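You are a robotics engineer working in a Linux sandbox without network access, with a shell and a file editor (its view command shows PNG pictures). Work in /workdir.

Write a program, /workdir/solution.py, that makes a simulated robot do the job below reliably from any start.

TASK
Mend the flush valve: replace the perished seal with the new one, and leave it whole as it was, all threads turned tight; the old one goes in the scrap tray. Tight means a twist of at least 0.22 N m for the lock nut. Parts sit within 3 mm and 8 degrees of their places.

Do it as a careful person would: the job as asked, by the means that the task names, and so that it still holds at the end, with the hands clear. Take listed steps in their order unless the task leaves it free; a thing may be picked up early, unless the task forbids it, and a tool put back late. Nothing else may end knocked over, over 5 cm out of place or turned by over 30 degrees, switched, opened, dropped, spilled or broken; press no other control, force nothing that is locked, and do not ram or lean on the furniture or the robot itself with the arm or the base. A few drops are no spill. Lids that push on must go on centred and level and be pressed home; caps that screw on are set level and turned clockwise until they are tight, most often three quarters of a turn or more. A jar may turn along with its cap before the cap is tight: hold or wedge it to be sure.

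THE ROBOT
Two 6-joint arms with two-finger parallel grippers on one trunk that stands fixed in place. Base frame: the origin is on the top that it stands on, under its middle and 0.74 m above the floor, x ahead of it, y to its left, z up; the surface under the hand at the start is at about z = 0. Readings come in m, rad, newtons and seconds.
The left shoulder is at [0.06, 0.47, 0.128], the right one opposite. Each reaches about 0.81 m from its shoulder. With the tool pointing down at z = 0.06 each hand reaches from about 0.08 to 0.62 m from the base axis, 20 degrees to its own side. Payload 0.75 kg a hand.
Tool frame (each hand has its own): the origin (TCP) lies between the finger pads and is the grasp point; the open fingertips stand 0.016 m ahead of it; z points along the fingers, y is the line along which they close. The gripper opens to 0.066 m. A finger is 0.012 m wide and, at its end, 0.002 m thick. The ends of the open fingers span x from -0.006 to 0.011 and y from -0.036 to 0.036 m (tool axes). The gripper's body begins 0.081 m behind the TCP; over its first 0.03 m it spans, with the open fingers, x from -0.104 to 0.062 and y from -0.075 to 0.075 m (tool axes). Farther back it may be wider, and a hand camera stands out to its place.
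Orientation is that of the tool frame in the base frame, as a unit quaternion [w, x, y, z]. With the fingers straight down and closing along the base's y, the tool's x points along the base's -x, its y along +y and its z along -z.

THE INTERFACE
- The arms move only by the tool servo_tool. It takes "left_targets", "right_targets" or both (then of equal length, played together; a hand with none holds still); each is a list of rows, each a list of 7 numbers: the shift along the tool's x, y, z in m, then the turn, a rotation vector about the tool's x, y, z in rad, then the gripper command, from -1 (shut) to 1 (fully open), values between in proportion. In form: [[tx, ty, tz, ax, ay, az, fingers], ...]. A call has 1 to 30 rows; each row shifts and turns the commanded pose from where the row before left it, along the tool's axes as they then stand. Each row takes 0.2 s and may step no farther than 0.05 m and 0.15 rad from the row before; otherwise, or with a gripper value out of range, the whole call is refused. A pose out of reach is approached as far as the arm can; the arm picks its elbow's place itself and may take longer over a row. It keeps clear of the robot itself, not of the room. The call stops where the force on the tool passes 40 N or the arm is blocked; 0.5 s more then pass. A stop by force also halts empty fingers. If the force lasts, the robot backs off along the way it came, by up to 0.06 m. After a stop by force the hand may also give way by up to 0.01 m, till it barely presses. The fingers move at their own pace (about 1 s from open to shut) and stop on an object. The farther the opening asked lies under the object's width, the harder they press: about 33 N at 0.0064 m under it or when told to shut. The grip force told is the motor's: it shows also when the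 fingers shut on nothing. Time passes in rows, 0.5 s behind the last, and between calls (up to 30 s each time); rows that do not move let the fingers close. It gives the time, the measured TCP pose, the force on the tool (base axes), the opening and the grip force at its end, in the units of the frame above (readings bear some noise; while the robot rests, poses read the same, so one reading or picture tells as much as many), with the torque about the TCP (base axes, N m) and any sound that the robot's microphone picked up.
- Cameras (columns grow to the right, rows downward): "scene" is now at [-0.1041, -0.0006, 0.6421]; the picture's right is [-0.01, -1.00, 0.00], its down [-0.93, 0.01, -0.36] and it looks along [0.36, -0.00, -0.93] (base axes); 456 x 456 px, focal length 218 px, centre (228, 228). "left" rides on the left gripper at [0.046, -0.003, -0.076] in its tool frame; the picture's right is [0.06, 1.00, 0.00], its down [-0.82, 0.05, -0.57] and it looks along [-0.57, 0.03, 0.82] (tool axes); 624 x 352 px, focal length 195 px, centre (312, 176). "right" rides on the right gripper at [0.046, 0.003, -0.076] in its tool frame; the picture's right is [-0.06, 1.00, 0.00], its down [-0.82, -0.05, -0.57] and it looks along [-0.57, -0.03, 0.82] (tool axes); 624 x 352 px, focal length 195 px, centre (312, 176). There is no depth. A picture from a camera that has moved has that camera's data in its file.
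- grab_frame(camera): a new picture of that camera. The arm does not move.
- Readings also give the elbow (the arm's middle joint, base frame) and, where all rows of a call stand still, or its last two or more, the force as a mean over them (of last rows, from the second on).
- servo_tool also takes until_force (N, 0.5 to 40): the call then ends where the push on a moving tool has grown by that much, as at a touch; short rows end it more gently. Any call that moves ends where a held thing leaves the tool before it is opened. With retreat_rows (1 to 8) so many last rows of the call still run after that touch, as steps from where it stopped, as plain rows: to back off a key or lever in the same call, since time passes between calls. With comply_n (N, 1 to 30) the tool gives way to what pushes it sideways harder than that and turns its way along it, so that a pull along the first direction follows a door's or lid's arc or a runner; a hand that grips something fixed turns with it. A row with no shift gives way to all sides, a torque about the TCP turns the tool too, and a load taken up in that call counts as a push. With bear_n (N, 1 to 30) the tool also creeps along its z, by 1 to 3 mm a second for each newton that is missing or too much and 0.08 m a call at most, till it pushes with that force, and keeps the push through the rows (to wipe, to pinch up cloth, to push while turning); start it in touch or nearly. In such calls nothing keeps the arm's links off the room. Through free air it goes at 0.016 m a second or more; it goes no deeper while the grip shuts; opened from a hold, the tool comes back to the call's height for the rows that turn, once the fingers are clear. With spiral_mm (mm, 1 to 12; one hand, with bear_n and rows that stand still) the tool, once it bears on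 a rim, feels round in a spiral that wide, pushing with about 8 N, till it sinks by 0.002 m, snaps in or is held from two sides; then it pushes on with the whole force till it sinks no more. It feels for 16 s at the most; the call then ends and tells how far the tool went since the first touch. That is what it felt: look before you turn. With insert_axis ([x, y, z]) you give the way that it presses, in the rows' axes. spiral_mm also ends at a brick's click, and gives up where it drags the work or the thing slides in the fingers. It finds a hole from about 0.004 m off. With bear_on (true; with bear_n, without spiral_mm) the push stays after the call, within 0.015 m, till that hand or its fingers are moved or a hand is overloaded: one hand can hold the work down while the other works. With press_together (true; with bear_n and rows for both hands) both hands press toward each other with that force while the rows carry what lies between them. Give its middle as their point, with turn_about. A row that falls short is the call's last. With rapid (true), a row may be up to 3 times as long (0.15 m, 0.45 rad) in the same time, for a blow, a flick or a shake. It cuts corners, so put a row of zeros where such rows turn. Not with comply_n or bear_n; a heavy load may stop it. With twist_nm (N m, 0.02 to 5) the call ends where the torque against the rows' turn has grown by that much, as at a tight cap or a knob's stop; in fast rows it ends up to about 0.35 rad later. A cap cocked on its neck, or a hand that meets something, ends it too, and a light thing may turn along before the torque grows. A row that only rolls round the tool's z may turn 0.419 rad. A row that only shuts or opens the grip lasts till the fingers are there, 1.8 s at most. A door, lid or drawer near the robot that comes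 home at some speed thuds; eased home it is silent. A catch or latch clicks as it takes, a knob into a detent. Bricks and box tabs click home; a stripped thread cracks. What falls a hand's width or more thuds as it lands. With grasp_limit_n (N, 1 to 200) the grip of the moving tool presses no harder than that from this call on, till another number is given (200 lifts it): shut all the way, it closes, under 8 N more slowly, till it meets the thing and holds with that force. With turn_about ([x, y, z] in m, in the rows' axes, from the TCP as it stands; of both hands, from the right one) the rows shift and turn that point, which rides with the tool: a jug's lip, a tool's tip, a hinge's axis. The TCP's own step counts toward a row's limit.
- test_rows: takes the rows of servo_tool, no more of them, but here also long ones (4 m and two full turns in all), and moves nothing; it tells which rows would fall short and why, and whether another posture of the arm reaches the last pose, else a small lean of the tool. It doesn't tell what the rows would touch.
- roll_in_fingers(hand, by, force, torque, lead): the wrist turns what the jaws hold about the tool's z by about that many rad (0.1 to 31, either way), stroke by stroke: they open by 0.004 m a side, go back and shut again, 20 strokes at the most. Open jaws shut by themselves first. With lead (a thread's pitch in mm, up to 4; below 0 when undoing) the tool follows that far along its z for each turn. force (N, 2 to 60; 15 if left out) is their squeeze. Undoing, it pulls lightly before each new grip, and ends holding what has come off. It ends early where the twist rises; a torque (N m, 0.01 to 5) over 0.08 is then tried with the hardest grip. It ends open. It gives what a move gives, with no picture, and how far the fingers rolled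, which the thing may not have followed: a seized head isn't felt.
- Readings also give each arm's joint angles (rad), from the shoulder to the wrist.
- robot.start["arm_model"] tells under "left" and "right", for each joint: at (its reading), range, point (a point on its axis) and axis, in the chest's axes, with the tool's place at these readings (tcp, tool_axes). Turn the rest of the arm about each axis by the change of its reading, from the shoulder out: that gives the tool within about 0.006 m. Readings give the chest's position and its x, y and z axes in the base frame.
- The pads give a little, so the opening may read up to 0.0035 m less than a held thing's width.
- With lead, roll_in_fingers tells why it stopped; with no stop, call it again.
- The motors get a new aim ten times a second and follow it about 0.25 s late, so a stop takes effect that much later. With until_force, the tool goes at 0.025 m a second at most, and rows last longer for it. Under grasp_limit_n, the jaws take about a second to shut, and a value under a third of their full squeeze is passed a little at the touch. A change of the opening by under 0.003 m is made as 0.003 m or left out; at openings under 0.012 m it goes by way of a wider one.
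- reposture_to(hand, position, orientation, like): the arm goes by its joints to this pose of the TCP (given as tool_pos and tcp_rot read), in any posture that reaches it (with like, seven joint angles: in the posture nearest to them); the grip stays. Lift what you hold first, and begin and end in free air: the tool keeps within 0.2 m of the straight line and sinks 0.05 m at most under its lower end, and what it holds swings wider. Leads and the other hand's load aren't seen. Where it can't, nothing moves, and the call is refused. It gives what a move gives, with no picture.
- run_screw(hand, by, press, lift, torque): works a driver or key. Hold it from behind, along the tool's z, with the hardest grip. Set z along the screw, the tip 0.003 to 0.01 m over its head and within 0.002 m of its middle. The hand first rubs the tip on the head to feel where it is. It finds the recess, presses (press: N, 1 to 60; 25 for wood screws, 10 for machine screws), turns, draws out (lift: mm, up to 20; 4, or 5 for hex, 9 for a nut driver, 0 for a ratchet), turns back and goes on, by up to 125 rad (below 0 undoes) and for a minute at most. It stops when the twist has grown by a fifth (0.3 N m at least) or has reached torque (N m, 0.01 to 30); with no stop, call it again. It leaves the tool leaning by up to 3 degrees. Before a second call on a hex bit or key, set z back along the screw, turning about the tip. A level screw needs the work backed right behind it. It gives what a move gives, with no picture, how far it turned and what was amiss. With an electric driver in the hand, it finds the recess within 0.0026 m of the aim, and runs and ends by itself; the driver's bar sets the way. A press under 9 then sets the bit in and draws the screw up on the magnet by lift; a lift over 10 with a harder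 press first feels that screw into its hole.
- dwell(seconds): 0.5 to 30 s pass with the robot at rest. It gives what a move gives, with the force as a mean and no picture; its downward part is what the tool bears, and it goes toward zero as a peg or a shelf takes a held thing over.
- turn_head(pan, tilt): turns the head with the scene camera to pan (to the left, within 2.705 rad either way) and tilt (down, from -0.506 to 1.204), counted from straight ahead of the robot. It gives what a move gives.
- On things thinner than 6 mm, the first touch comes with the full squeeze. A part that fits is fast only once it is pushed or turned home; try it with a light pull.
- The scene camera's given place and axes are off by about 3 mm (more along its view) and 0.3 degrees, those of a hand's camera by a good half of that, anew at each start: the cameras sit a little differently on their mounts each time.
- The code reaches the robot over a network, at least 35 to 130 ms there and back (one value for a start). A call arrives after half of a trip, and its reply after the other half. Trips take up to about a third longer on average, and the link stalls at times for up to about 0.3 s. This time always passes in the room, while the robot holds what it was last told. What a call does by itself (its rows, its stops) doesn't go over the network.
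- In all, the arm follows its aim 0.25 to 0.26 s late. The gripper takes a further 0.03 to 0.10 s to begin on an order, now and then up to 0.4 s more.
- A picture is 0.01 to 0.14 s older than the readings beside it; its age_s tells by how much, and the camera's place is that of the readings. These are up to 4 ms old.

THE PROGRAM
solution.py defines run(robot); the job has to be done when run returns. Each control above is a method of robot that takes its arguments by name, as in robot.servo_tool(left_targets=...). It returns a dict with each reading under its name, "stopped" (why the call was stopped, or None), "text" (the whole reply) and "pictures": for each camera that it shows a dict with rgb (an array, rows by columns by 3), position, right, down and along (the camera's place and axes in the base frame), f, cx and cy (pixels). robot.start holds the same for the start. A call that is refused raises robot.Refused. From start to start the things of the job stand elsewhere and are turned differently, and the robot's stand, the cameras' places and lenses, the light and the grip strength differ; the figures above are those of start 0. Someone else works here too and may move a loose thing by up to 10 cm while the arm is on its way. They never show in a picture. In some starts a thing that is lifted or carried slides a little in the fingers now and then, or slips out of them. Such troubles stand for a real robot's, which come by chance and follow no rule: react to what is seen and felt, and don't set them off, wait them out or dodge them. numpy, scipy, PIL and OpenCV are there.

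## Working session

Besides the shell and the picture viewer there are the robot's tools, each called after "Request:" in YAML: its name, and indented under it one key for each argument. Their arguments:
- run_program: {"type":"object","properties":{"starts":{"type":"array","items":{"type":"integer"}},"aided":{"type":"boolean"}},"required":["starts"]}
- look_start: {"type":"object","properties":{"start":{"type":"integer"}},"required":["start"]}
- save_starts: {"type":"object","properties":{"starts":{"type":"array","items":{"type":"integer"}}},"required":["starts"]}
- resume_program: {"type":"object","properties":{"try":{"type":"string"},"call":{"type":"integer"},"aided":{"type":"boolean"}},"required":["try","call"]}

Start 0 reads:
time_s: 0.0
left_tool_pos: [0.2999, 0.4693, 0.3236]
left_tcp_rot: [-0.009, 0.0, 1.0, 0.001]
left_contact_force: [0.4, 0.0, 0.3]
left_ft_torque: [-0.01, -0.03, -0.01]
left_grip_width: 0.066
left_grip_force: 0.0
left_joint angles: [0.005, -0.333, 0.0, 1.59, -0.002, 1.902, 0.003]
left_elbow: [0.0179, 0.47, 0.431]
right_tool_pos: [0.2918, -0.3008, 0.3528]
right_tcp_rot: [-0.004, -0.001, 1.0, -0.004]
right_contact_force: [-0.4, 0.5, 0.5]
right_ft_torque: [0.03, 0.03, 0.01]
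right_grip_width: 0.066
right_grip_force: 0.1
right_joint angles: [0.632, -0.15, 0.0, 1.312, -0.002, 1.991, 0.628]
right_elbow: [0.072, -0.462, 0.4341]
chest position: [0.0, -0.0, 0.1281]
chest axes: [[1.0, 0.0004, 0.0], [-0.0004, 1.0, 0.0], [0.0, 0.0, 1.0]]
head pan, tilt: [-0.01, 1.201]
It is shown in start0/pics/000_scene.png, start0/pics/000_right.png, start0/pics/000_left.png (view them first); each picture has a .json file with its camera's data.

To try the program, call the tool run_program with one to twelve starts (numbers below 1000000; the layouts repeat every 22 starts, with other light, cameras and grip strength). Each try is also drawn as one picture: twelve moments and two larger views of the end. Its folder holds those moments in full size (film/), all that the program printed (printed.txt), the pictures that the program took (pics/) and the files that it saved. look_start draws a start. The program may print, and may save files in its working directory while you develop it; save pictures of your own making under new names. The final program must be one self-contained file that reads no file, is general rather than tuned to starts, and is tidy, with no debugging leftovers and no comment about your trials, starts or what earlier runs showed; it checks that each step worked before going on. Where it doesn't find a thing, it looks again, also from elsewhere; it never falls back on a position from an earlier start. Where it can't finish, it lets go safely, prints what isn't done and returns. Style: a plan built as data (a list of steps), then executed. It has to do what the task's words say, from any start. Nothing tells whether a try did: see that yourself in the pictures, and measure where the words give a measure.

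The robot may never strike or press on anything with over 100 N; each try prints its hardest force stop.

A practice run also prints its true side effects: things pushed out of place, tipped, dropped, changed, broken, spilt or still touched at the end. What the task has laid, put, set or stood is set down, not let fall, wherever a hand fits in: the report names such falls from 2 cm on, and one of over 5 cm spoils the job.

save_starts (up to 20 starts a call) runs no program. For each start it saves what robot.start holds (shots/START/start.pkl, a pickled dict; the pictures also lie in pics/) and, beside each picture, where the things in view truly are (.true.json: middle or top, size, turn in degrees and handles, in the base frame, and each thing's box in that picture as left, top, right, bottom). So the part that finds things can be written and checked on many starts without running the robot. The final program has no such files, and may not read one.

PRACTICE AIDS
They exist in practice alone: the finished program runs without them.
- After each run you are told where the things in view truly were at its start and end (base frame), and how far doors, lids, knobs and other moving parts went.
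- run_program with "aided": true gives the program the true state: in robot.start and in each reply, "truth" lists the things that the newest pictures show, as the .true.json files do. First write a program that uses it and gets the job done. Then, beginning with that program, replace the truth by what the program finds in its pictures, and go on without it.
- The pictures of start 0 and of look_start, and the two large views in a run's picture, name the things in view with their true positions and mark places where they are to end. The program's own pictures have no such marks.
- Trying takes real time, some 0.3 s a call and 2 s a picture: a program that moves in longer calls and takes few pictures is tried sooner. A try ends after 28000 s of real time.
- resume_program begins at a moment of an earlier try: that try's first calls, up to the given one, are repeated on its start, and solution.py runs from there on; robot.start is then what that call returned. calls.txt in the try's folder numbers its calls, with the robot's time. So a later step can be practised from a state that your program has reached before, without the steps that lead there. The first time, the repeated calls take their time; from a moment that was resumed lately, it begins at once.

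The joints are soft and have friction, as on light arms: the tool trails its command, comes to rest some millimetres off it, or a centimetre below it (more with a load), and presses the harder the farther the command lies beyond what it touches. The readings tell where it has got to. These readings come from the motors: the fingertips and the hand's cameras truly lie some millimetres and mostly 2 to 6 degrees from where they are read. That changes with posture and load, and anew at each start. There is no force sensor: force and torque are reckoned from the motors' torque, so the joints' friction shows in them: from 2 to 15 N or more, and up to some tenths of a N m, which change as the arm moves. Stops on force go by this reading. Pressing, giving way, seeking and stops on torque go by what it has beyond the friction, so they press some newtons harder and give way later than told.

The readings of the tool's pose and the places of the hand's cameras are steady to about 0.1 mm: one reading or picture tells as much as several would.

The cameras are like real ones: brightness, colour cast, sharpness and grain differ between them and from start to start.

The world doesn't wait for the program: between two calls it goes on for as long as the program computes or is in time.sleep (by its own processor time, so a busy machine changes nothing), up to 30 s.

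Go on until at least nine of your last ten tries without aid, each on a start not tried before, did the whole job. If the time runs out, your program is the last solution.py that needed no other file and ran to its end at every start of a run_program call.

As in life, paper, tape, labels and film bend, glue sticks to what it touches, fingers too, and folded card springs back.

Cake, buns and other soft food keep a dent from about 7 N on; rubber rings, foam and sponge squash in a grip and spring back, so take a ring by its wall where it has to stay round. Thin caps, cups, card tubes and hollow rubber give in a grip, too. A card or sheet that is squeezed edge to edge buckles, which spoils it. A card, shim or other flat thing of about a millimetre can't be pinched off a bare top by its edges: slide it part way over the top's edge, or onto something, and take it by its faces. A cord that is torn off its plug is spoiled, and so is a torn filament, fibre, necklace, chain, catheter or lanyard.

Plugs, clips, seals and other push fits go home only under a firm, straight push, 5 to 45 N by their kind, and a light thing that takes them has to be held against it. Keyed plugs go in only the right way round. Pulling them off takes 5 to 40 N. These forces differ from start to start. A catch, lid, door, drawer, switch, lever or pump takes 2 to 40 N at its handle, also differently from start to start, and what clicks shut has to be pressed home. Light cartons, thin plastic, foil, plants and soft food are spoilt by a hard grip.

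```bash
cd /workdir; ls -laR . | head -60; for f in start0/pics/*.json; do echo $f; cat $f; echo; done; nproc; free -g; python3 -c "import numpy, scipy, cv2, PIL; print(numpy.__version__, scipy.__version__, cv2.__version__, PIL.__version__)"
```

```text
.:
total 16
drwxr-xr-x  4 agent agent 4096 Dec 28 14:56 .
drwxr-xr-x 22 root  root  4096 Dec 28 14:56 ..
drwxr-xr-x  2 agent agent 4096 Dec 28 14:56 pics
drwxr-xr-x  3 agent agent 4096 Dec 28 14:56 start0

./pics:
total 8
drwxr-xr-x 2 agent agent 4096 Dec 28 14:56 .
drwxr-xr-x 4 agent agent 4096 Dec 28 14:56 ..

./start0:
total 12
drwxr-xr-x 3 agent agent 4096 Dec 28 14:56 .
drwxr-xr-x 4 agent agent 4096 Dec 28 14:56 ..
drwxr-xr-x 2 agent agent 4096 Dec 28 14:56 pics

./start0/pics:
total 864
drwxr-xr-x 2 agent agent   4096 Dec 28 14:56 .
drwxr-xr-x 3 agent agent   4096 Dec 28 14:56 ..
-rw-r--r-- 1 agent agent    196 Jan  1  1970 000_left.json
-rw-r--r-- 1 agent agent 332901 Jan  1  1970 000_left.png
-rw-r--r-- 1 agent agent    200 Jan  1  1970 000_right.json
-rw-r--r-- 1 agent agent 252794 Jan  1  1970 000_right.png
-rw-r--r-- 1 agent agent    199 Jan  1  1970 000_scene.json
-rw-r--r-- 1 agent agent 273480 Jan  1  1970 000_scene.png
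start0/pics/000_left.json
{"position": [0.2556, 0.4657, 0.401], "right": [-0.0601, 0.9981, 0.0027], "down": [0.8267, 0.0483, 0.5606], "along": [0.5594, 0.0359, -0.8281], "f": 194.9, "cx": 312.0, "cy": 176.0, "age_s": 0.04}
start0/pics/000_right.json
{"position": [0.2456, -0.2977, 0.4293], "right": [0.0562, 0.9983, -0.0106], "down": [0.822, -0.0403, 0.5681], "along": [0.5668, -0.0407, -0.8229], "f": 194.9, "cx": 312.0, "cy": 176.0, "age_s": 0.035}
start0/pics/000_scene.json
{"position": [-0.1041, -0.0006, 0.6421], "right": [-0.0102, -0.9999, 0.0], "down": [-0.932, 0.0095, -0.3624], "along": [0.3623, -0.0037, -0.932], "f": 218.2, "cx": 228.0, "cy": 228.0, "age_s": 0.046}
2
               total        used        free      shared  buff/cache   available
Mem:               3           0           3           0           0           3
Swap:              0           0           0
2.3.5 1.16.1 4.12.0 12.3.0
```

View /workdir/start0/pics/000_scene.png

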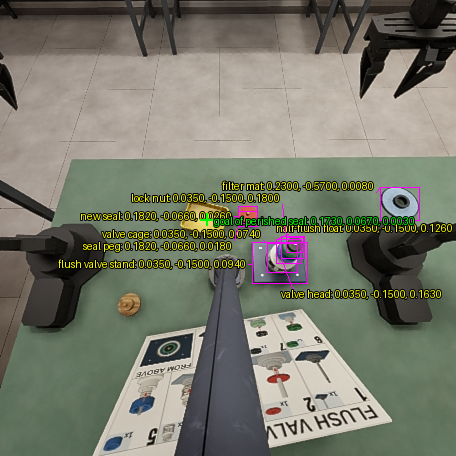

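View /workdir/start0/pics/000_right.png

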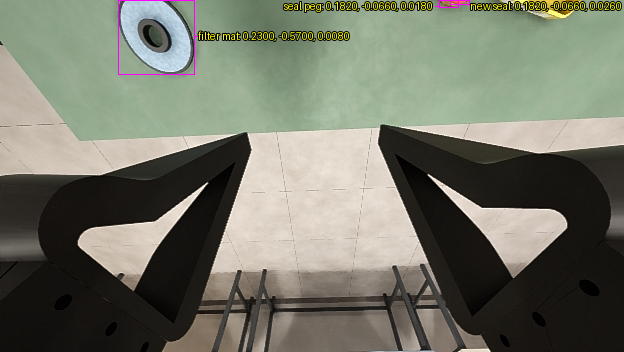

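View /workdir/start0/pics/000_left.png

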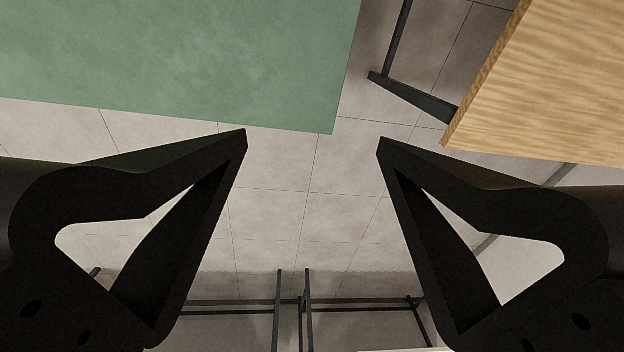

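Request:
save_starts:
  starts: [0,1,2,3,4,5,6,7,8,9,10,11,12,13,14,15,16,17,18,19]

```text
shots/0: start.pkl, pics/000_scene.true.json, pics/000_right.true.json, pics/000_left.true.json
shots/1: start.pkl, pics/000_scene.true.json, pics/000_right.true.json, pics/000_left.true.json
shots/2: start.pkl, pics/000_scene.true.json, pics/000_right.true.json, pics/000_left.true.json
shots/3: start.pkl, pics/000_scene.true.json, pics/000_right.true.json, pics/000_left.true.json
shots/4: start.pkl, pics/000_scene.true.json, pics/000_right.true.json, pics/000_left.true.json
shots/5: start.pkl, pics/000_scene.true.json, pics/000_right.true.json, pics/000_left.true.json
shots/6: start.pkl, pics/000_scene.true.json, pics/000_right.true.json, pics/000_left.true.json
shots/7: start.pkl, pics/000_scene.true.json, pics/000_right.true.json, pics/000_left.true.json
shots/8: start.pkl, pics/000_scene.true.json, pics/000_right.true.json, pics/000_left.true.json
shots/9: start.pkl, pics/000_scene.true.json, pics/000_right.true.json, pics/000_left.true.json
shots/10: start.pkl, pics/000_scene.true.json, pics/000_right.true.json, pics/000_left.true.json
shots/11: start.pkl, pics/000_scene.true.json, pics/000_right.true.json, pics/000_left.true.json
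shots/12: start.pkl, pics/000_scene.true.json, pics/000_right.true.json, pics/000_left.true.json
shots/13: start.pkl, pics/000_scene.true.json, pics/000_right.true.json, pics/000_left.true.json
shots/14: start.pkl, pics/000_scene.true.json, pics/000_right.true.json, pics/000_left.true.json
shots/15: start.pkl, pics/000_scene.true.json, pics/000_right.true.json, pics/000_left.true.json
shots/16: start.pkl, pics/000_scene.true.json, pics/000_right.true.json, pics/000_left.true.json
shots/17: start.pkl, pics/000_scene.true.json, pics/000_right.true.json, pics/000_left.true.json
shots/18: start.pkl, pics/000_scene.true.json, pics/000_right.true.json, pics/000_left.true.json
shots/19: start.pkl, pics/000_scene.true.json, pics/000_right.true.json, pics/000_left.true.json
```

Request:
save_starts:
  starts: [20,21,22,23,24,25,26,27,28,29,30,31,32,33,34,35,36,37,38,39]

```text
shots/20: start.pkl, pics/000_scene.true.json, pics/000_right.true.json, pics/000_left.true.json
shots/21: start.pkl, pics/000_scene.true.json, pics/000_right.true.json, pics/000_left.true.json
shots/22: start.pkl, pics/000_scene.true.json, pics/000_right.true.json, pics/000_left.true.json
shots/23: start.pkl, pics/000_scene.true.json, pics/000_right.true.json, pics/000_left.true.json
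shots/24: start.pkl, pics/000_scene.true.json, pics/000_right.true.json, pics/000_left.true.json
shots/25: start.pkl, pics/000_scene.true.json, pics/000_right.true.json, pics/000_left.true.json
shots/26: start.pkl, pics/000_scene.true.json, pics/000_right.true.json, pics/000_left.true.json
shots/27: start.pkl, pics/000_scene.true.json, pics/000_right.true.json, pics/000_left.true.json
shots/28: start.pkl, pics/000_scene.true.json, pics/000_right.true.json, pics/000_left.true.json
shots/29: start.pkl, pics/000_scene.true.json, pics/000_right.true.json, pics/000_left.true.json
shots/30: start.pkl, pics/000_scene.true.json, pics/000_right.true.json, pics/000_left.true.json
shots/31: start.pkl, pics/000_scene.true.json, pics/000_right.true.json, pics/000_left.true.json
shots/32: start.pkl, pics/000_scene.true.json, pics/000_right.true.json, pics/000_left.true.json
shots/33: start.pkl, pics/000_scene.true.json, pics/000_right.true.json, pics/000_left.true.json
shots/34: start.pkl, pics/000_scene.true.json, pics/000_right.true.json, pics/000_left.true.json
shots/35: start.pkl, pics/000_scene.true.json, pics/000_right.true.json, pics/000_left.true.json
shots/36: start.pkl, pics/000_scene.true.json, pics/000_right.true.json, pics/000_left.true.json
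shots/37: start.pkl, pics/000_scene.true.json, pics/000_right.true.json, pics/000_left.true.json
shots/38: start.pkl, pics/000_scene.true.json, pics/000_right.true.json, pics/000_left.true.json
shots/39: start.pkl, pics/000_scene.true.json, pics/000_right.true.json, pics/000_left.true.json
```

```bash
cd /workdir; ls -R shots/0; cat shots/0/pics/000_scene.true.json; echo; python3 -c "
import pickle
d=pickle.load(open('shots/0/start.pkl','rb'))
for k,v in d.items():
    if k=='pictures':
        for c,p in v.items(): print(c,{a:(b if a!='rgb' else b.shape) for a,b in p.items()})
    else: print(k,':',v)
"
```

```text
shots/0:
pics
start.pkl

shots/0/pics:
000_left.json
000_left.png
000_left.true.json
000_right.json
000_right.png
000_right.true.json
000_scene.json
000_scene.png
000_scene.true.json
{"time_s": 0.0, "things": [{"name": "new seal", "centre": [0.182, -0.066, 0.026], "size": [0.058, 0.058, 0.004], "yaw": 61.0, "tilt": 0, "foot_top_z": [0.024, 0.029], "box": [238, 206, 257, 223]}, {"name": "valve cage", "centre": [0.035, -0.15, 0.074], "size": [0.071, 0.071, 0.08], "yaw": 90.0, "tilt": 0, "foot_top_z": [0.034, 0.114], "box": [267, 243, 297, 272]}, {"name": "half-flush float", "centre": [0.035, -0.15, 0.126], "size": [0.056, 0.056, 0.024], "yaw": 90.0, "tilt": 0, "foot_top_z": [0.114, 0.138], "box": [276, 239, 301, 263]}, {"name": "valve head", "centre": [0.035, -0.15, 0.163], "size": [0.046, 0.046, 0.02], "yaw": 90.0, "tilt": 0, "foot_top_z": [0.153, 0.173], "box": [281, 236, 304, 258]}, {"name": "lock nut", "centre": [0.035, -0.15, 0.18], "size": [0.032, 0.032, 0.014], "yaw": 90.0, "tilt": 0, "foot_top_z": [0.173, 0.187], "box": [286, 237, 303, 252]}, {"name": "scrap tray", "top": [0.173, 0.067, 0.003], "size": [0.118, 0.088], "yaw": 74.0}, {"name": "seal peg",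 "centre": [0.182, -0.066, 0.018], "size": [0.06, 0.06, 0.036], "yaw": 61.0, "tilt": 0, "foot_top_z": [0.0, 0.036], "box": [238, 211, 257, 226]}, {"name": "flush valve stand", "centre": [0.035, -0.15, 0.094], "size": [0.15, 0.12, 0.188], "yaw": 90.0, "tilt": 0, "foot_top_z": [0.0, 0.188], "box": [252, 242, 307, 283]}, {"name": "filter mat", "centre": [0.23, -0.57, 0.008], "size": [0.12, 0.12, 0.016], "yaw": 93.0, "tilt": 0, "foot_top_z": [0.0, 0.016], "box": [380, 187, 419, 220]}]}
stopped : None
text : time_s: 0.0
left_tool_pos: [0.2999, 0.4693, 0.3236]
left_tcp_rot: [-0.009, 0.0, 1.0, 0.001]
left_contact_force: [0.4, 0.0, 0.3]
left_ft_torque: [-0.01, -0.03, -0.01]
left_grip_width: 0.066
left_grip_force: 0.0
left_joint angles: [0.005, -0.333, 0.0, 1.59, -0.002, 1.902, 0.003]
left_elbow: [0.0179, 0.47, 0.431]
right_tool_pos: [0.2918, -0.3008, 0.3528]
right_tcp_rot: [-0.004, -0.001, 1.0, -0.004]
right_contact_force: [-0.4, 0.5, 0.5]
right_ft_torque: [0.03, 0.03, 0.01]
right_grip_width: 0.066
right_grip_force: 0.1
right_joint angles: [0.632, -0.15, 0.0, 1.312, -0.002, 1.991, 0.628]
right_elbow: [0.072, -0.462, 0.4341]
chest position: [0.0, -0.0, 0.1281]
chest axes: [[1.0, 0.0004, 0.0], [-0.0004, 1.0, 0.0], [0.0, 0.0, 1.0]]
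head pan, tilt: [-0.01, 1.201]
time_s : 0.0
left_tool_pos : [0.2999, 0.4693, 0.3236]
left_tcp_rot : [-0.009, 0.0, 1.0, 0.001]
left_contact_force : [0.4, 0.0, 0.3]
left_ft_torque : [-0.01, -0.03, -0.01]
left_grip_width : 0.066
left_grip_force : 0.0
left_joint angles : [0.005, -0.333, 0.0, 1.59, -0.002, 1.902, 0.003]
left_elbow : [0.0179, 0.47, 0.431]
right_tool_pos : [0.2918, -0.3008, 0.3528]
right_tcp_rot : [-0.004, -0.001, 1.0, -0.004]
right_contact_force : [-0.4, 0.5, 0.5]
right_ft_torque : [0.03, 0.03, 0.01]
right_grip_width : 0.066
right_grip_force : 0.1
right_joint angles : [0.632, -0.15, 0.0, 1.312, -0.002, 1.991, 0.628]
right_elbow : [0.072, -0.462, 0.4341]
chest position : [0.0, -0.0, 0.1281]
chest axes : [[1.0, 0.0004, 0.0], [-0.0004, 1.0, 0.0], [0.0, 0.0, 1.0]]
head pan, tilt : [-0.01, 1.201]
scene {'position': array([-1.041e-01, -6.000e-04,  6.421e-01]), 'right': array([-0.0102, -0.9999,  0.    ]), 'down': array([-0.932 ,  0.0095, -0.3624]), 'along': array([ 0.3623, -0.0037, -0.932 ]), 'f': 218.2, 'cx': 228.0, 'cy': 228.0, 'age_s': 0.046, 'rgb': (456, 456, 3)}
right {'position': array([ 0.2456, -0.2977,  0.4293]), 'right': array([ 0.0562,  0.9983, -0.0106]), 'down': array([ 0.822 , -0.0403,  0.5681]), 'along': array([ 0.5668, -0.0407, -0.8229]), 'f': 194.9, 'cx': 312.0, 'cy': 176.0, 'age_s': 0.035, 'rgb': (352, 624, 3)}
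left {'position': array([0.2556, 0.4657, 0.401 ]), 'right': array([-0.0601,  0.9981,  0.0027]), 'down': array([0.8267, 0.0483, 0.5606]), 'along': array([ 0.5594,  0.0359, -0.8281]), 'f': 194.9, 'cx': 312.0, 'cy': 176.0, 'age_s': 0.04, 'rgb': (352, 624, 3)}
arm_model : {'left': {'at': [0.00524, -0.33283, 0.00017, 1.59069, -0.00209, 1.90223, 0.00279], 'range': [[-3.05433, 3.05433], [-1.81514, 1.22173], [0.0, 0.0], [0.03491, 3.10669], [-3.05433, 3.05433], [-1.8326, 2.19911], [-3.05433, 3.05433]], 'point': [[0.06, 0.47, -0.048], [0.06, 0.47, 0.0], [0.06, 0.47, 0.0], [0.0183, 0.4702, 0.303], [0.2085, 0.4692, 0.3646], [0.3037, 0.4687, 0.3954], [0.3018, 0.4689, 0.2907]], 'axis': [[0.0, 0.0, -1.0], [0.0052, 1.0, 0.0], [0.0, 0.0, 0.0], [0.0052, 1.0, 0.0], [-0.9514, 0.005, -0.3079], [0.0046, 1.0, 0.002], [0.0183, -0.0021, 0.9998]], 'slides': [False, False, False, False, False, False, False], 'tcp': [0.3001, 0.4691, 0.1957], 'tool_axes': [[-0.9998, 0.001, 0.0175], [0.001, 1.0, 0.002], [-0.0175, 0.0021, -0.9998]]}, 'right': {'at': [0.63181, -0.14992, 0.0, 1.31284, -0.00227, 1.99212, 0.62797], 'range': [[-3.05433, 3.05433], [-1.81514, 1.22173], [0.0, 0.0], [0.03491, 3.10669], [-3.05433, 3.05433], [-1.8326, 2.19911], [-3.05433, 3.05433]], 'point': [[0.06, -0.47, -0.048], [0.06, -0.47, 0.0], [0.06, -0.47, 0.0], [0.0714, -0.4617, 0.3056], [0.2195, -0.3533, 0.3849], [0.2936, -0.299, 0.4246], [0.2926, -0.3001, 0.3198]], 'axis': [[0.0, 0.0, 1.0], [-0.5906, 0.807, 0.0], [0.0, 0.0, 0.0], [-0.5906, 0.807, 0.0], [0.7408, 0.5421, 0.3966], [-0.5899, 0.8075, -0.002], [-0.0097, -0.0096, -0.9999]], 'slides': [False, False, False, False, False, False, False], 'tcp': [0.2917, -0.301, 0.2248], 'tool_axes': [[-1.0, -0.0021, 0.0089], [-0.0022, 1.0, -0.0096], [-0.0089, -0.0096, -0.9999]]}}
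```

```bash
cd /workdir; python3 -c "
import json,pickle
for s in range(40):
    d=json.load(open(f'shots/{s}/pics/000_scene.true.json'))
    p=pickle.load(open(f'shots/{s}/start.pkl','rb'))
    print(s, 'L',p['left_tool_pos'],'R',p['right_tool_pos'], p['head pan, tilt'], p['pictures']['scene']['position'].round(3), p['pictures']['scene']['f'], p['pictures']['right']['f'],p['arm_model']['right']['point'][1])
    for t in d['things']:
        print('    ',t['name'],t.get('centre',t.get('top')),t['size'],t['yaw'],t.get('foot_top_z'))
" > alltruth.txt; head -130 alltruth.txt
```

```text
0 L [0.2999, 0.4693, 0.3236] R [0.2918, -0.3008, 0.3528] [-0.01, 1.201] [-0.104 -0.001  0.642] 218.2 194.9 [0.06, -0.47, 0.0]
     new seal [0.182, -0.066, 0.026] [0.058, 0.058, 0.004] 61.0 [0.024, 0.029]
     valve cage [0.035, -0.15, 0.074] [0.071, 0.071, 0.08] 90.0 [0.034, 0.114]
     half-flush float [0.035, -0.15, 0.126] [0.056, 0.056, 0.024] 90.0 [0.114, 0.138]
     valve head [0.035, -0.15, 0.163] [0.046, 0.046, 0.02] 90.0 [0.153, 0.173]
     lock nut [0.035, -0.15, 0.18] [0.032, 0.032, 0.014] 90.0 [0.173, 0.187]
     scrap tray [0.173, 0.067, 0.003] [0.118, 0.088] 74.0 None
     seal peg [0.182, -0.066, 0.018] [0.06, 0.06, 0.036] 61.0 [0.0, 0.036]
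     flush valve stand [0.035, -0.15, 0.094] [0.15, 0.12, 0.188] 90.0 [0.0, 0.188]
     filter mat [0.23, -0.57, 0.008] [0.12, 0.12, 0.016] 93.0 [0.0, 0.016]
1 L [0.3001, 0.4692, 0.3241] R [0.2684, -0.3216, 0.3657] [0.066, 1.201] [-0.104  0.004  0.642] 220.4 194.9 [0.06, -0.47, 0.0]
     new seal [0.102, 0.02, 0.026] [0.058, 0.058, 0.004] 104.0 [0.024, 0.029]
     valve cage [0.035, -0.15, 0.074] [0.071, 0.071, 0.08] 90.0 [0.034, 0.114]
     half-flush float [0.035, -0.15, 0.126] [0.056, 0.056, 0.024] 90.0 [0.114, 0.138]
     valve head [0.035, -0.15, 0.163] [0.046, 0.046, 0.02] 90.0 [0.153, 0.173]
     lock nut [0.035, -0.15, 0.18] [0.032, 0.032, 0.014] 90.0 [0.173, 0.187]
     scrap tray [0.088, 0.157, 0.003] [0.118, 0.088] -7.0 None
     filter mat [0.23, -0.57, 0.008] [0.12, 0.12, 0.016] 93.0 [0.0, 0.016]
2 L [0.3006, 0.471, 0.3395] R [0.2644, -0.3251, 0.3441] [0.138, 1.183] [-0.103  0.008  0.643] 207.4 194.9 [0.06, -0.47, 0.0]
     new seal [0.144, 0.075, 0.026] [0.058, 0.058, 0.004] 104.0 [0.024, 0.029]
     valve cage [0.035, -0.15, 0.074] [0.071, 0.071, 0.08] 90.0 [0.034, 0.114]
     half-flush float [0.035, -0.15, 0.126] [0.056, 0.056, 0.024] 90.0 [0.114, 0.138]
     valve head [0.035, -0.15, 0.163] [0.046, 0.046, 0.02] 90.0 [0.153, 0.173]
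     lock nut [0.035, -0.15, 0.18] [0.032, 0.032, 0.014] 90.0 [0.173, 0.187]
     scrap tray [0.082, 0.203, 0.003] [0.118, 0.088] 99.0 None
     filter mat [0.23, -0.57, 0.008] [0.12, 0.12, 0.016] 93.0 [0.0, 0.016]
     flush valve stand [0.035, -0.15, 0.094] [0.15, 0.12, 0.188] 90.0 [0.0, 0.188]
3 L [0.3963, 0.4715, 0.2912] R [0.3732, -0.3987, 0.2984] [-0.045, 1.176] [-0.102 -0.003  0.644] 190.9 194.9 [0.06, -0.47, 0.0]
     new seal [0.179, 0.066, 0.026] [0.058, 0.058, 0.004] 53.0 [0.024, 0.029]
     valve cage [0.085, -0.15, 0.074] [0.071, 0.071, 0.08] 90.0 [0.034, 0.114]
     half-flush float [0.085, -0.15, 0.126] [0.056, 0.056, 0.024] 90.0 [0.114, 0.138]
     valve head [0.085, -0.15, 0.163] [0.046, 0.046, 0.02] 90.0 [0.153, 0.173]
     lock nut [0.085, -0.15, 0.18] [0.032, 0.032, 0.014] 90.0 [0.173, 0.187]
     scrap tray [0.103, 0.221, 0.003] [0.118, 0.088] 81.0 None
     filter mat [0.28, -0.57, 0.008] [0.12, 0.12, 0.016] 93.0 [0.0, 0.016]
4 L [0.3965, 0.469, 0.2918] R [0.3691, -0.4207, 0.2983] [-0.061, 1.201] [-0.104 -0.004  0.642] 233.9 194.9 [0.06, -0.47, 0.0]
     new seal [0.172, -0.077, 0.026] [0.058, 0.058, 0.004] 75.0 [0.024, 0.029]
     valve cage [0.035, -0.15, 0.074] [0.071, 0.071, 0.08] 90.0 [0.034, 0.114]
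     half-flush float [0.035, -0.15, 0.126] [0.056, 0.056, 0.024] 90.0 [0.114, 0.138]
     valve head [0.035, -0.15, 0.163] [0.046, 0.046, 0.02] 90.0 [0.153, 0.173]
     lock nut [0.035, -0.15, 0.18] [0.032, 0.032, 0.014] 90.0 [0.173, 0.187]
     scrap tray [0.179, 0.132, 0.003] [0.118, 0.088] 71.0 None
     filter mat [0.23, -0.57, 0.008] [0.12, 0.12, 0.016] 93.0 [0.0, 0.016]
5 L [0.3001, 0.4693, 0.3236] R [0.2544, -0.3951, 0.3522] [-0.023, 1.201] [-0.104 -0.001  0.642] 206.4 194.9 [0.06, -0.47, 0.0]
     new seal [0.119, 0.038, 0.026] [0.058, 0.058, 0.004] 121.0 [0.024, 0.029]
     valve cage [0.035, -0.15, 0.074] [0.071, 0.071, 0.08] 90.0 [0.034, 0.114]
     half-flush float [0.035, -0.15, 0.126] [0.056, 0.056, 0.024] 90.0 [0.114, 0.138]
     valve head [0.035, -0.15, 0.163] [0.046, 0.046, 0.02] 90.0 [0.153, 0.173]
     lock nut [0.035, -0.15, 0.18] [0.032, 0.032, 0.014] 90.0 [0.173, 0.187]
     scrap tray [0.096, 0.227, 0.003] [0.118, 0.088] 81.0 None
     filter mat [0.23, -0.57, 0.008] [0.12, 0.12, 0.016] 93.0 [0.0, 0.016]
     scrap tray [0.096, 0.227, 0.014] [0.13, 0.1, 0.028] 81.0 [0.0, 0.028]
6 L [0.3963, 0.4691, 0.2919] R [0.2984, -0.4034, 0.2993] [0.15, 1.201] [-0.105  0.008  0.642] 206.3 194.9 [0.06, -0.47, 0.0]
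     new seal [0.154, 0.037, 0.026] [0.058, 0.058, 0.004] 91.0 [0.024, 0.029]
     valve cage [0.035, -0.15, 0.074] [0.071, 0.071, 0.08] 90.0 [0.034, 0.114]
     half-flush float [0.035, -0.15, 0.126] [0.056, 0.056, 0.024] 90.0 [0.114, 0.138]
     valve head [0.035, -0.15, 0.163] [0.046, 0.046, 0.02] 90.0 [0.153, 0.173]
     lock nut [0.035, -0.15, 0.18] [0.032, 0.032, 0.014] 90.0 [0.173, 0.187]
     scrap tray [0.073, 0.169, 0.003] [0.118, 0.088] 91.0 None
     filter mat [0.23, -0.57, 0.008] [0.12, 0.12, 0.016] 93.0 [0.0, 0.016]
7 L [0.3, 0.4706, 0.3236] R [0.2515, -0.3347, 0.3605] [-0.052, 1.178] [-0.102 -0.003  0.643] 196.6 194.9 [0.06, -0.47, 0.0]
     new seal [0.156, -0.064, 0.026] [0.058, 0.058, 0.004] 80.0 [0.024, 0.029]
     valve cage [0.035, -0.15, 0.074] [0.071, 0.071, 0.08] 90.0 [0.034, 0.114]
     half-flush float [0.035, -0.15, 0.126] [0.056, 0.056, 0.024] 90.0 [0.114, 0.138]
     valve head [0.035, -0.15, 0.163] [0.046, 0.046, 0.02] 90.0 [0.153, 0.173]
     lock nut [0.035, -0.15, 0.18] [0.032, 0.032, 0.014] 90.0 [0.173, 0.187]
     scrap tray [0.166, 0.156, 0.003] [0.118, 0.088] 82.0 None
     filter mat [0.23, -0.57, 0.008] [0.12, 0.12, 0.016] 93.0 [0.0, 0.016]
     flush valve stand [0.035, -0.15, 0.094] [0.15, 0.12, 0.188] 90.0 [0.0, 0.188]
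8 L [0.3003, 0.4696, 0.3237] R [0.2941, -0.3549, 0.3272] [0.009, 1.201] [-0.104  0.     0.642] 192.5 194.9 [0.06, -0.47, 0.0]
     new seal [0.165, -0.026, 0.026] [0.058, 0.058, 0.004] 111.0 [0.024, 0.029]
     valve cage [0.035, -0.15, 0.074] [0.071, 0.071, 0.08] 90.0 [0.034, 0.114]
     half-flush float [0.035, -0.15, 0.126] [0.056, 0.056, 0.024] 90.0 [0.114, 0.138]
     valve head [0.035, -0.15, 0.163] [0.046, 0.046, 0.02] 90.0 [0.153, 0.173]
     lock nut [0.035, -0.15, 0.18] [0.032, 0.032, 0.014] 90.0 [0.173, 0.187]
     scrap tray [0.074, 0.212, 0.003] [0.118, 0.088] 82.0 None
     filter mat [0.23, -0.57, 0.008] [0.12, 0.12, 0.016] 93.0 [0.0, 0.016]
     flush valve stand [0.035, -0.15, 0.094] [0.15, 0.12, 0.188] 90.0 [0.0, 0.188]
9 L [0.3003, 0.471, 0.3348] R [0.2619, -0.3271, 0.3402] [-0.326, 1.072] [-0.098 -0.021  0.65 ] 170.0 194.9 [0.06, -0.47, 0.0]
     new seal [0.173, -0.045, 0.026] [0.058, 0.058, 0.004] 68.0 [0.024, 0.029]
     valve cage [0.035, -0.15, 0.074] [0.071, 0.071, 0.08] 90.0 [0.034, 0.114]
     half-flush float [0.035, -0.15, 0.126] [0.056, 0.056, 0.024] 90.0 [0.114, 0.138]
     valve head [0.035, -0.15, 0.163] [0.046, 0.046, 0.02] 90.0 [0.153, 0.173]
     lock nut [0.035, -0.15, 0.18] [0.032, 0.032, 0.014] 90.0 [0.173, 0.187]
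     scrap tray [0.172, 0.156, 0.003] [0.118, 0.088] 94.0 None
     filter mat [0.23, -0.57, 0.008] [0.12, 0.12, 0.016] 93.0 [0.0, 0.016]
     flush valve stand [0.035, -0.15, 0.094] [0.15, 0.12, 0.188] 90.0 [0.0, 0.188]
     seal peg [0.173, -0.045, 0.018] [0.06, 0.06, 0.036] 68.0 [0.0, 0.036]
10 L [0.3962, 0.4705, 0.292] R [0.3329, -0.3486, 0.2988] [-0.038, 1.159] [-0.101 -0.002  0.644] 197.6 194.9 [0.06, -0.47, 0.0]
     new seal [0.259, 0.019, 0.026] [0.058, 0.058, 0.004] 77.0 [0.024, 0.029]
     valve cage [0.135, -0.15, 0.074] [0.071, 0.071, 0.08] 90.0 [0.034, 0.114]
     half-flush float [0.135, -0.15, 0.126] [0.056, 0.056, 0.024] 90.0 [0.114, 0.138]
     valve head [0.135, -0.15, 0.163] [0.046, 0.046, 0.02] 90.0 [0.153, 0.173]
     lock nut [0.135, -0.15, 0.18] [0.032, 0.032, 0.014] 90.0 [0.173, 0.187]
     scrap tray [0.049, 0.148, 0.003] [0.118, 0.088] 87.0 None
     filter mat [0.33, -0.57, 0.008] [0.12, 0.12, 0.016] 93.0 [0.0, 0.016]
     flush valve stand [0.135, -0.15, 0.094] [0.15, 0.12, 0.188] 90.0 [0.0, 0.188]
11 L [0.3963, 0.47, 0.2912] R [0.3666, -0.4261, 0.2987] [0.047, 1.201] [-0.104  0.003  0.642] 215.7 194.9 [0.06, -0.47, 0.0]
     new seal [0.107, 0.032, 0.026] [0.058, 0.058, 0.004] 116.0 [0.024, 0.029]
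     valve cage [0.035, -0.15, 0.074] [0.071, 0.071, 0.08] 90.0 [0.034, 0.114]
     half-flush float [0.035, -0.15, 0.126] [0.056, 0.056, 0.024] 90.0 [0.114, 0.138]
     valve head [0.035, -0.15, 0.163] [0.046, 0.046, 0.02] 90.0 [0.153, 0.173]
     lock nut [0.035, -0.15, 0.18] [0.032, 0.032, 0.014] 90.0 [0.173, 0.187]
     scrap tray [0.122, 0.198, 0.003] [0.118, 0.088] 100.0 None
     filter mat [0.23, -0.57, 0.008] [0.12, 0.12, 0.016] 93.0 [0.0, 0.016]
12 L [0.2741, 0.0914, 0.2968] R [0.3105, -0.1695, 0.2974] [0.234, 1.086] [-0.098  0.015  0.649] 215.2 194.9 [0.06, -0.47, 0.0]
     new seal [0.205, 0.111, 0.026] [0.058, 0.058, 0.004] 126.0 [0.024, 0.029]
     valve cage [0.135, -0.1, 0.074] [0.071, 0.071, 0.08] 90.0 [0.034, 0.114]
     half-flush float [0.135, -0.1, 0.126] [0.056, 0.056, 0.024] 90.0 [0.114, 0.138]
     valve head [0.135, -0.1, 0.163] [0.046, 0.046, 0.02] 90.0 [0.153, 0.173]
     lock nut [0.135, -0.1, 0.18] [0.032, 0.032, 0.014] 90.0 [0.173, 0.187]
     scrap tray [0.188, 0.266, 0.003] [0.118, 0.088] 100.0 None
     seal peg [0.205, 0.111, 0.018] [0.06, 0.06, 0.036] 126.0 [0.0, 0.036]
     flush valve stand [0.135, -0.1, 0.094] [0.15, 0.12, 0.188] 90.0 [0.0, 0.188]
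     scrap tray [0.188, 0.266, 0.014] [0.13, 0.1, 0.028] 100.0 [0.0, 0.028]
     spare peg [0.02, 0.32, 0.018] [0.06, 0.06, 0.036] 90.0 [0.0, 0.036]
13 L [0.3962, 0.4722, 0.2923] R [0.3489, -0.4284, 0.2989] [0.023, 1.201] [-0.104  0.001  0.642] 209.7 194.9 [0.06, -0.47, 0.0]
     new seal [0.174, -0.017, 0.026] [0.058, 0.058, 0.004] 86.0 [0.024, 0.029]
     valve cage [0.135, -0.15, 0.074] [0.071, 0.071, 0.08] 90.0 [0.034, 0.114]
     half-flush float [0.135, -0.15, 0.126] [0.056, 0.056, 0.024] 90.0 [0.114, 0.138]
     valve head [0.135, -0.15, 0.163] [0.046, 0.046, 0.02] 90.0 [0.153, 0.173]
     lock nut [0.135, -0.15, 0.18] [0.032, 0.032, 0.014] 90.0 [0.173, 0.187]
     scrap tray [0.122, 0.173, 0.003] [0.118, 0.088] 85.0 None
     filter mat [0.33, -0.57, 0.008] [0.12, 0.12, 0.016] 93.0 [0.0, 0.016]
     flush valve stand [0.135, -0.15, 0.094] [0.15, 0.12, 0.188] 90.0 [0.0, 0.188]
14 L [0.3001, 0.4704, 0.3241] R [0.2838, -0.4377, 0.3679] [0.093, 1.201] [-0.104  0.005  0.642] 180.8 194.9 [0.06, -0.47, 0.0]
     new seal [0.14, 0.015, 0.026] [0.058, 0.058, 0.004] 98.0 [0.024, 0.029]
     valve cage [0.035, -0.15, 0.074] [0.071, 0.071, 0.08] 90.0 [0.034, 0.114]
     half-flush float [0.035, -0.15, 0.126] [0.056, 0.056, 0.024] 90.0 [0.114, 0.138]
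     valve head [0.035, -0.15, 0.163] [0.046, 0.046, 0.02] 90.0 [0.153, 0.173]
```

```bash
cd /workdir; python3 -c "
from PIL import Image
import pickle
ims=[pickle.load(open(f'shots/{s}/start.pkl','rb'))['pictures']['scene']['rgb'] for s in range(24)]
import numpy as np
for k in range(2):
    W=Image.new('RGB',(456*4,330*3))
    for i in range(12):
        W.paste(Image.fromarray(ims[k*12+i][126:]),((i%4)*456,(i//4)*330))
    W.save(f'/tmp/m{k}.png')
Image.fromarray(ims[0][150:,60:400]).resize((340*4,306*4),Image.LANCZOS).save('/tmp/z.png')
"
```

```text
(no output)
```

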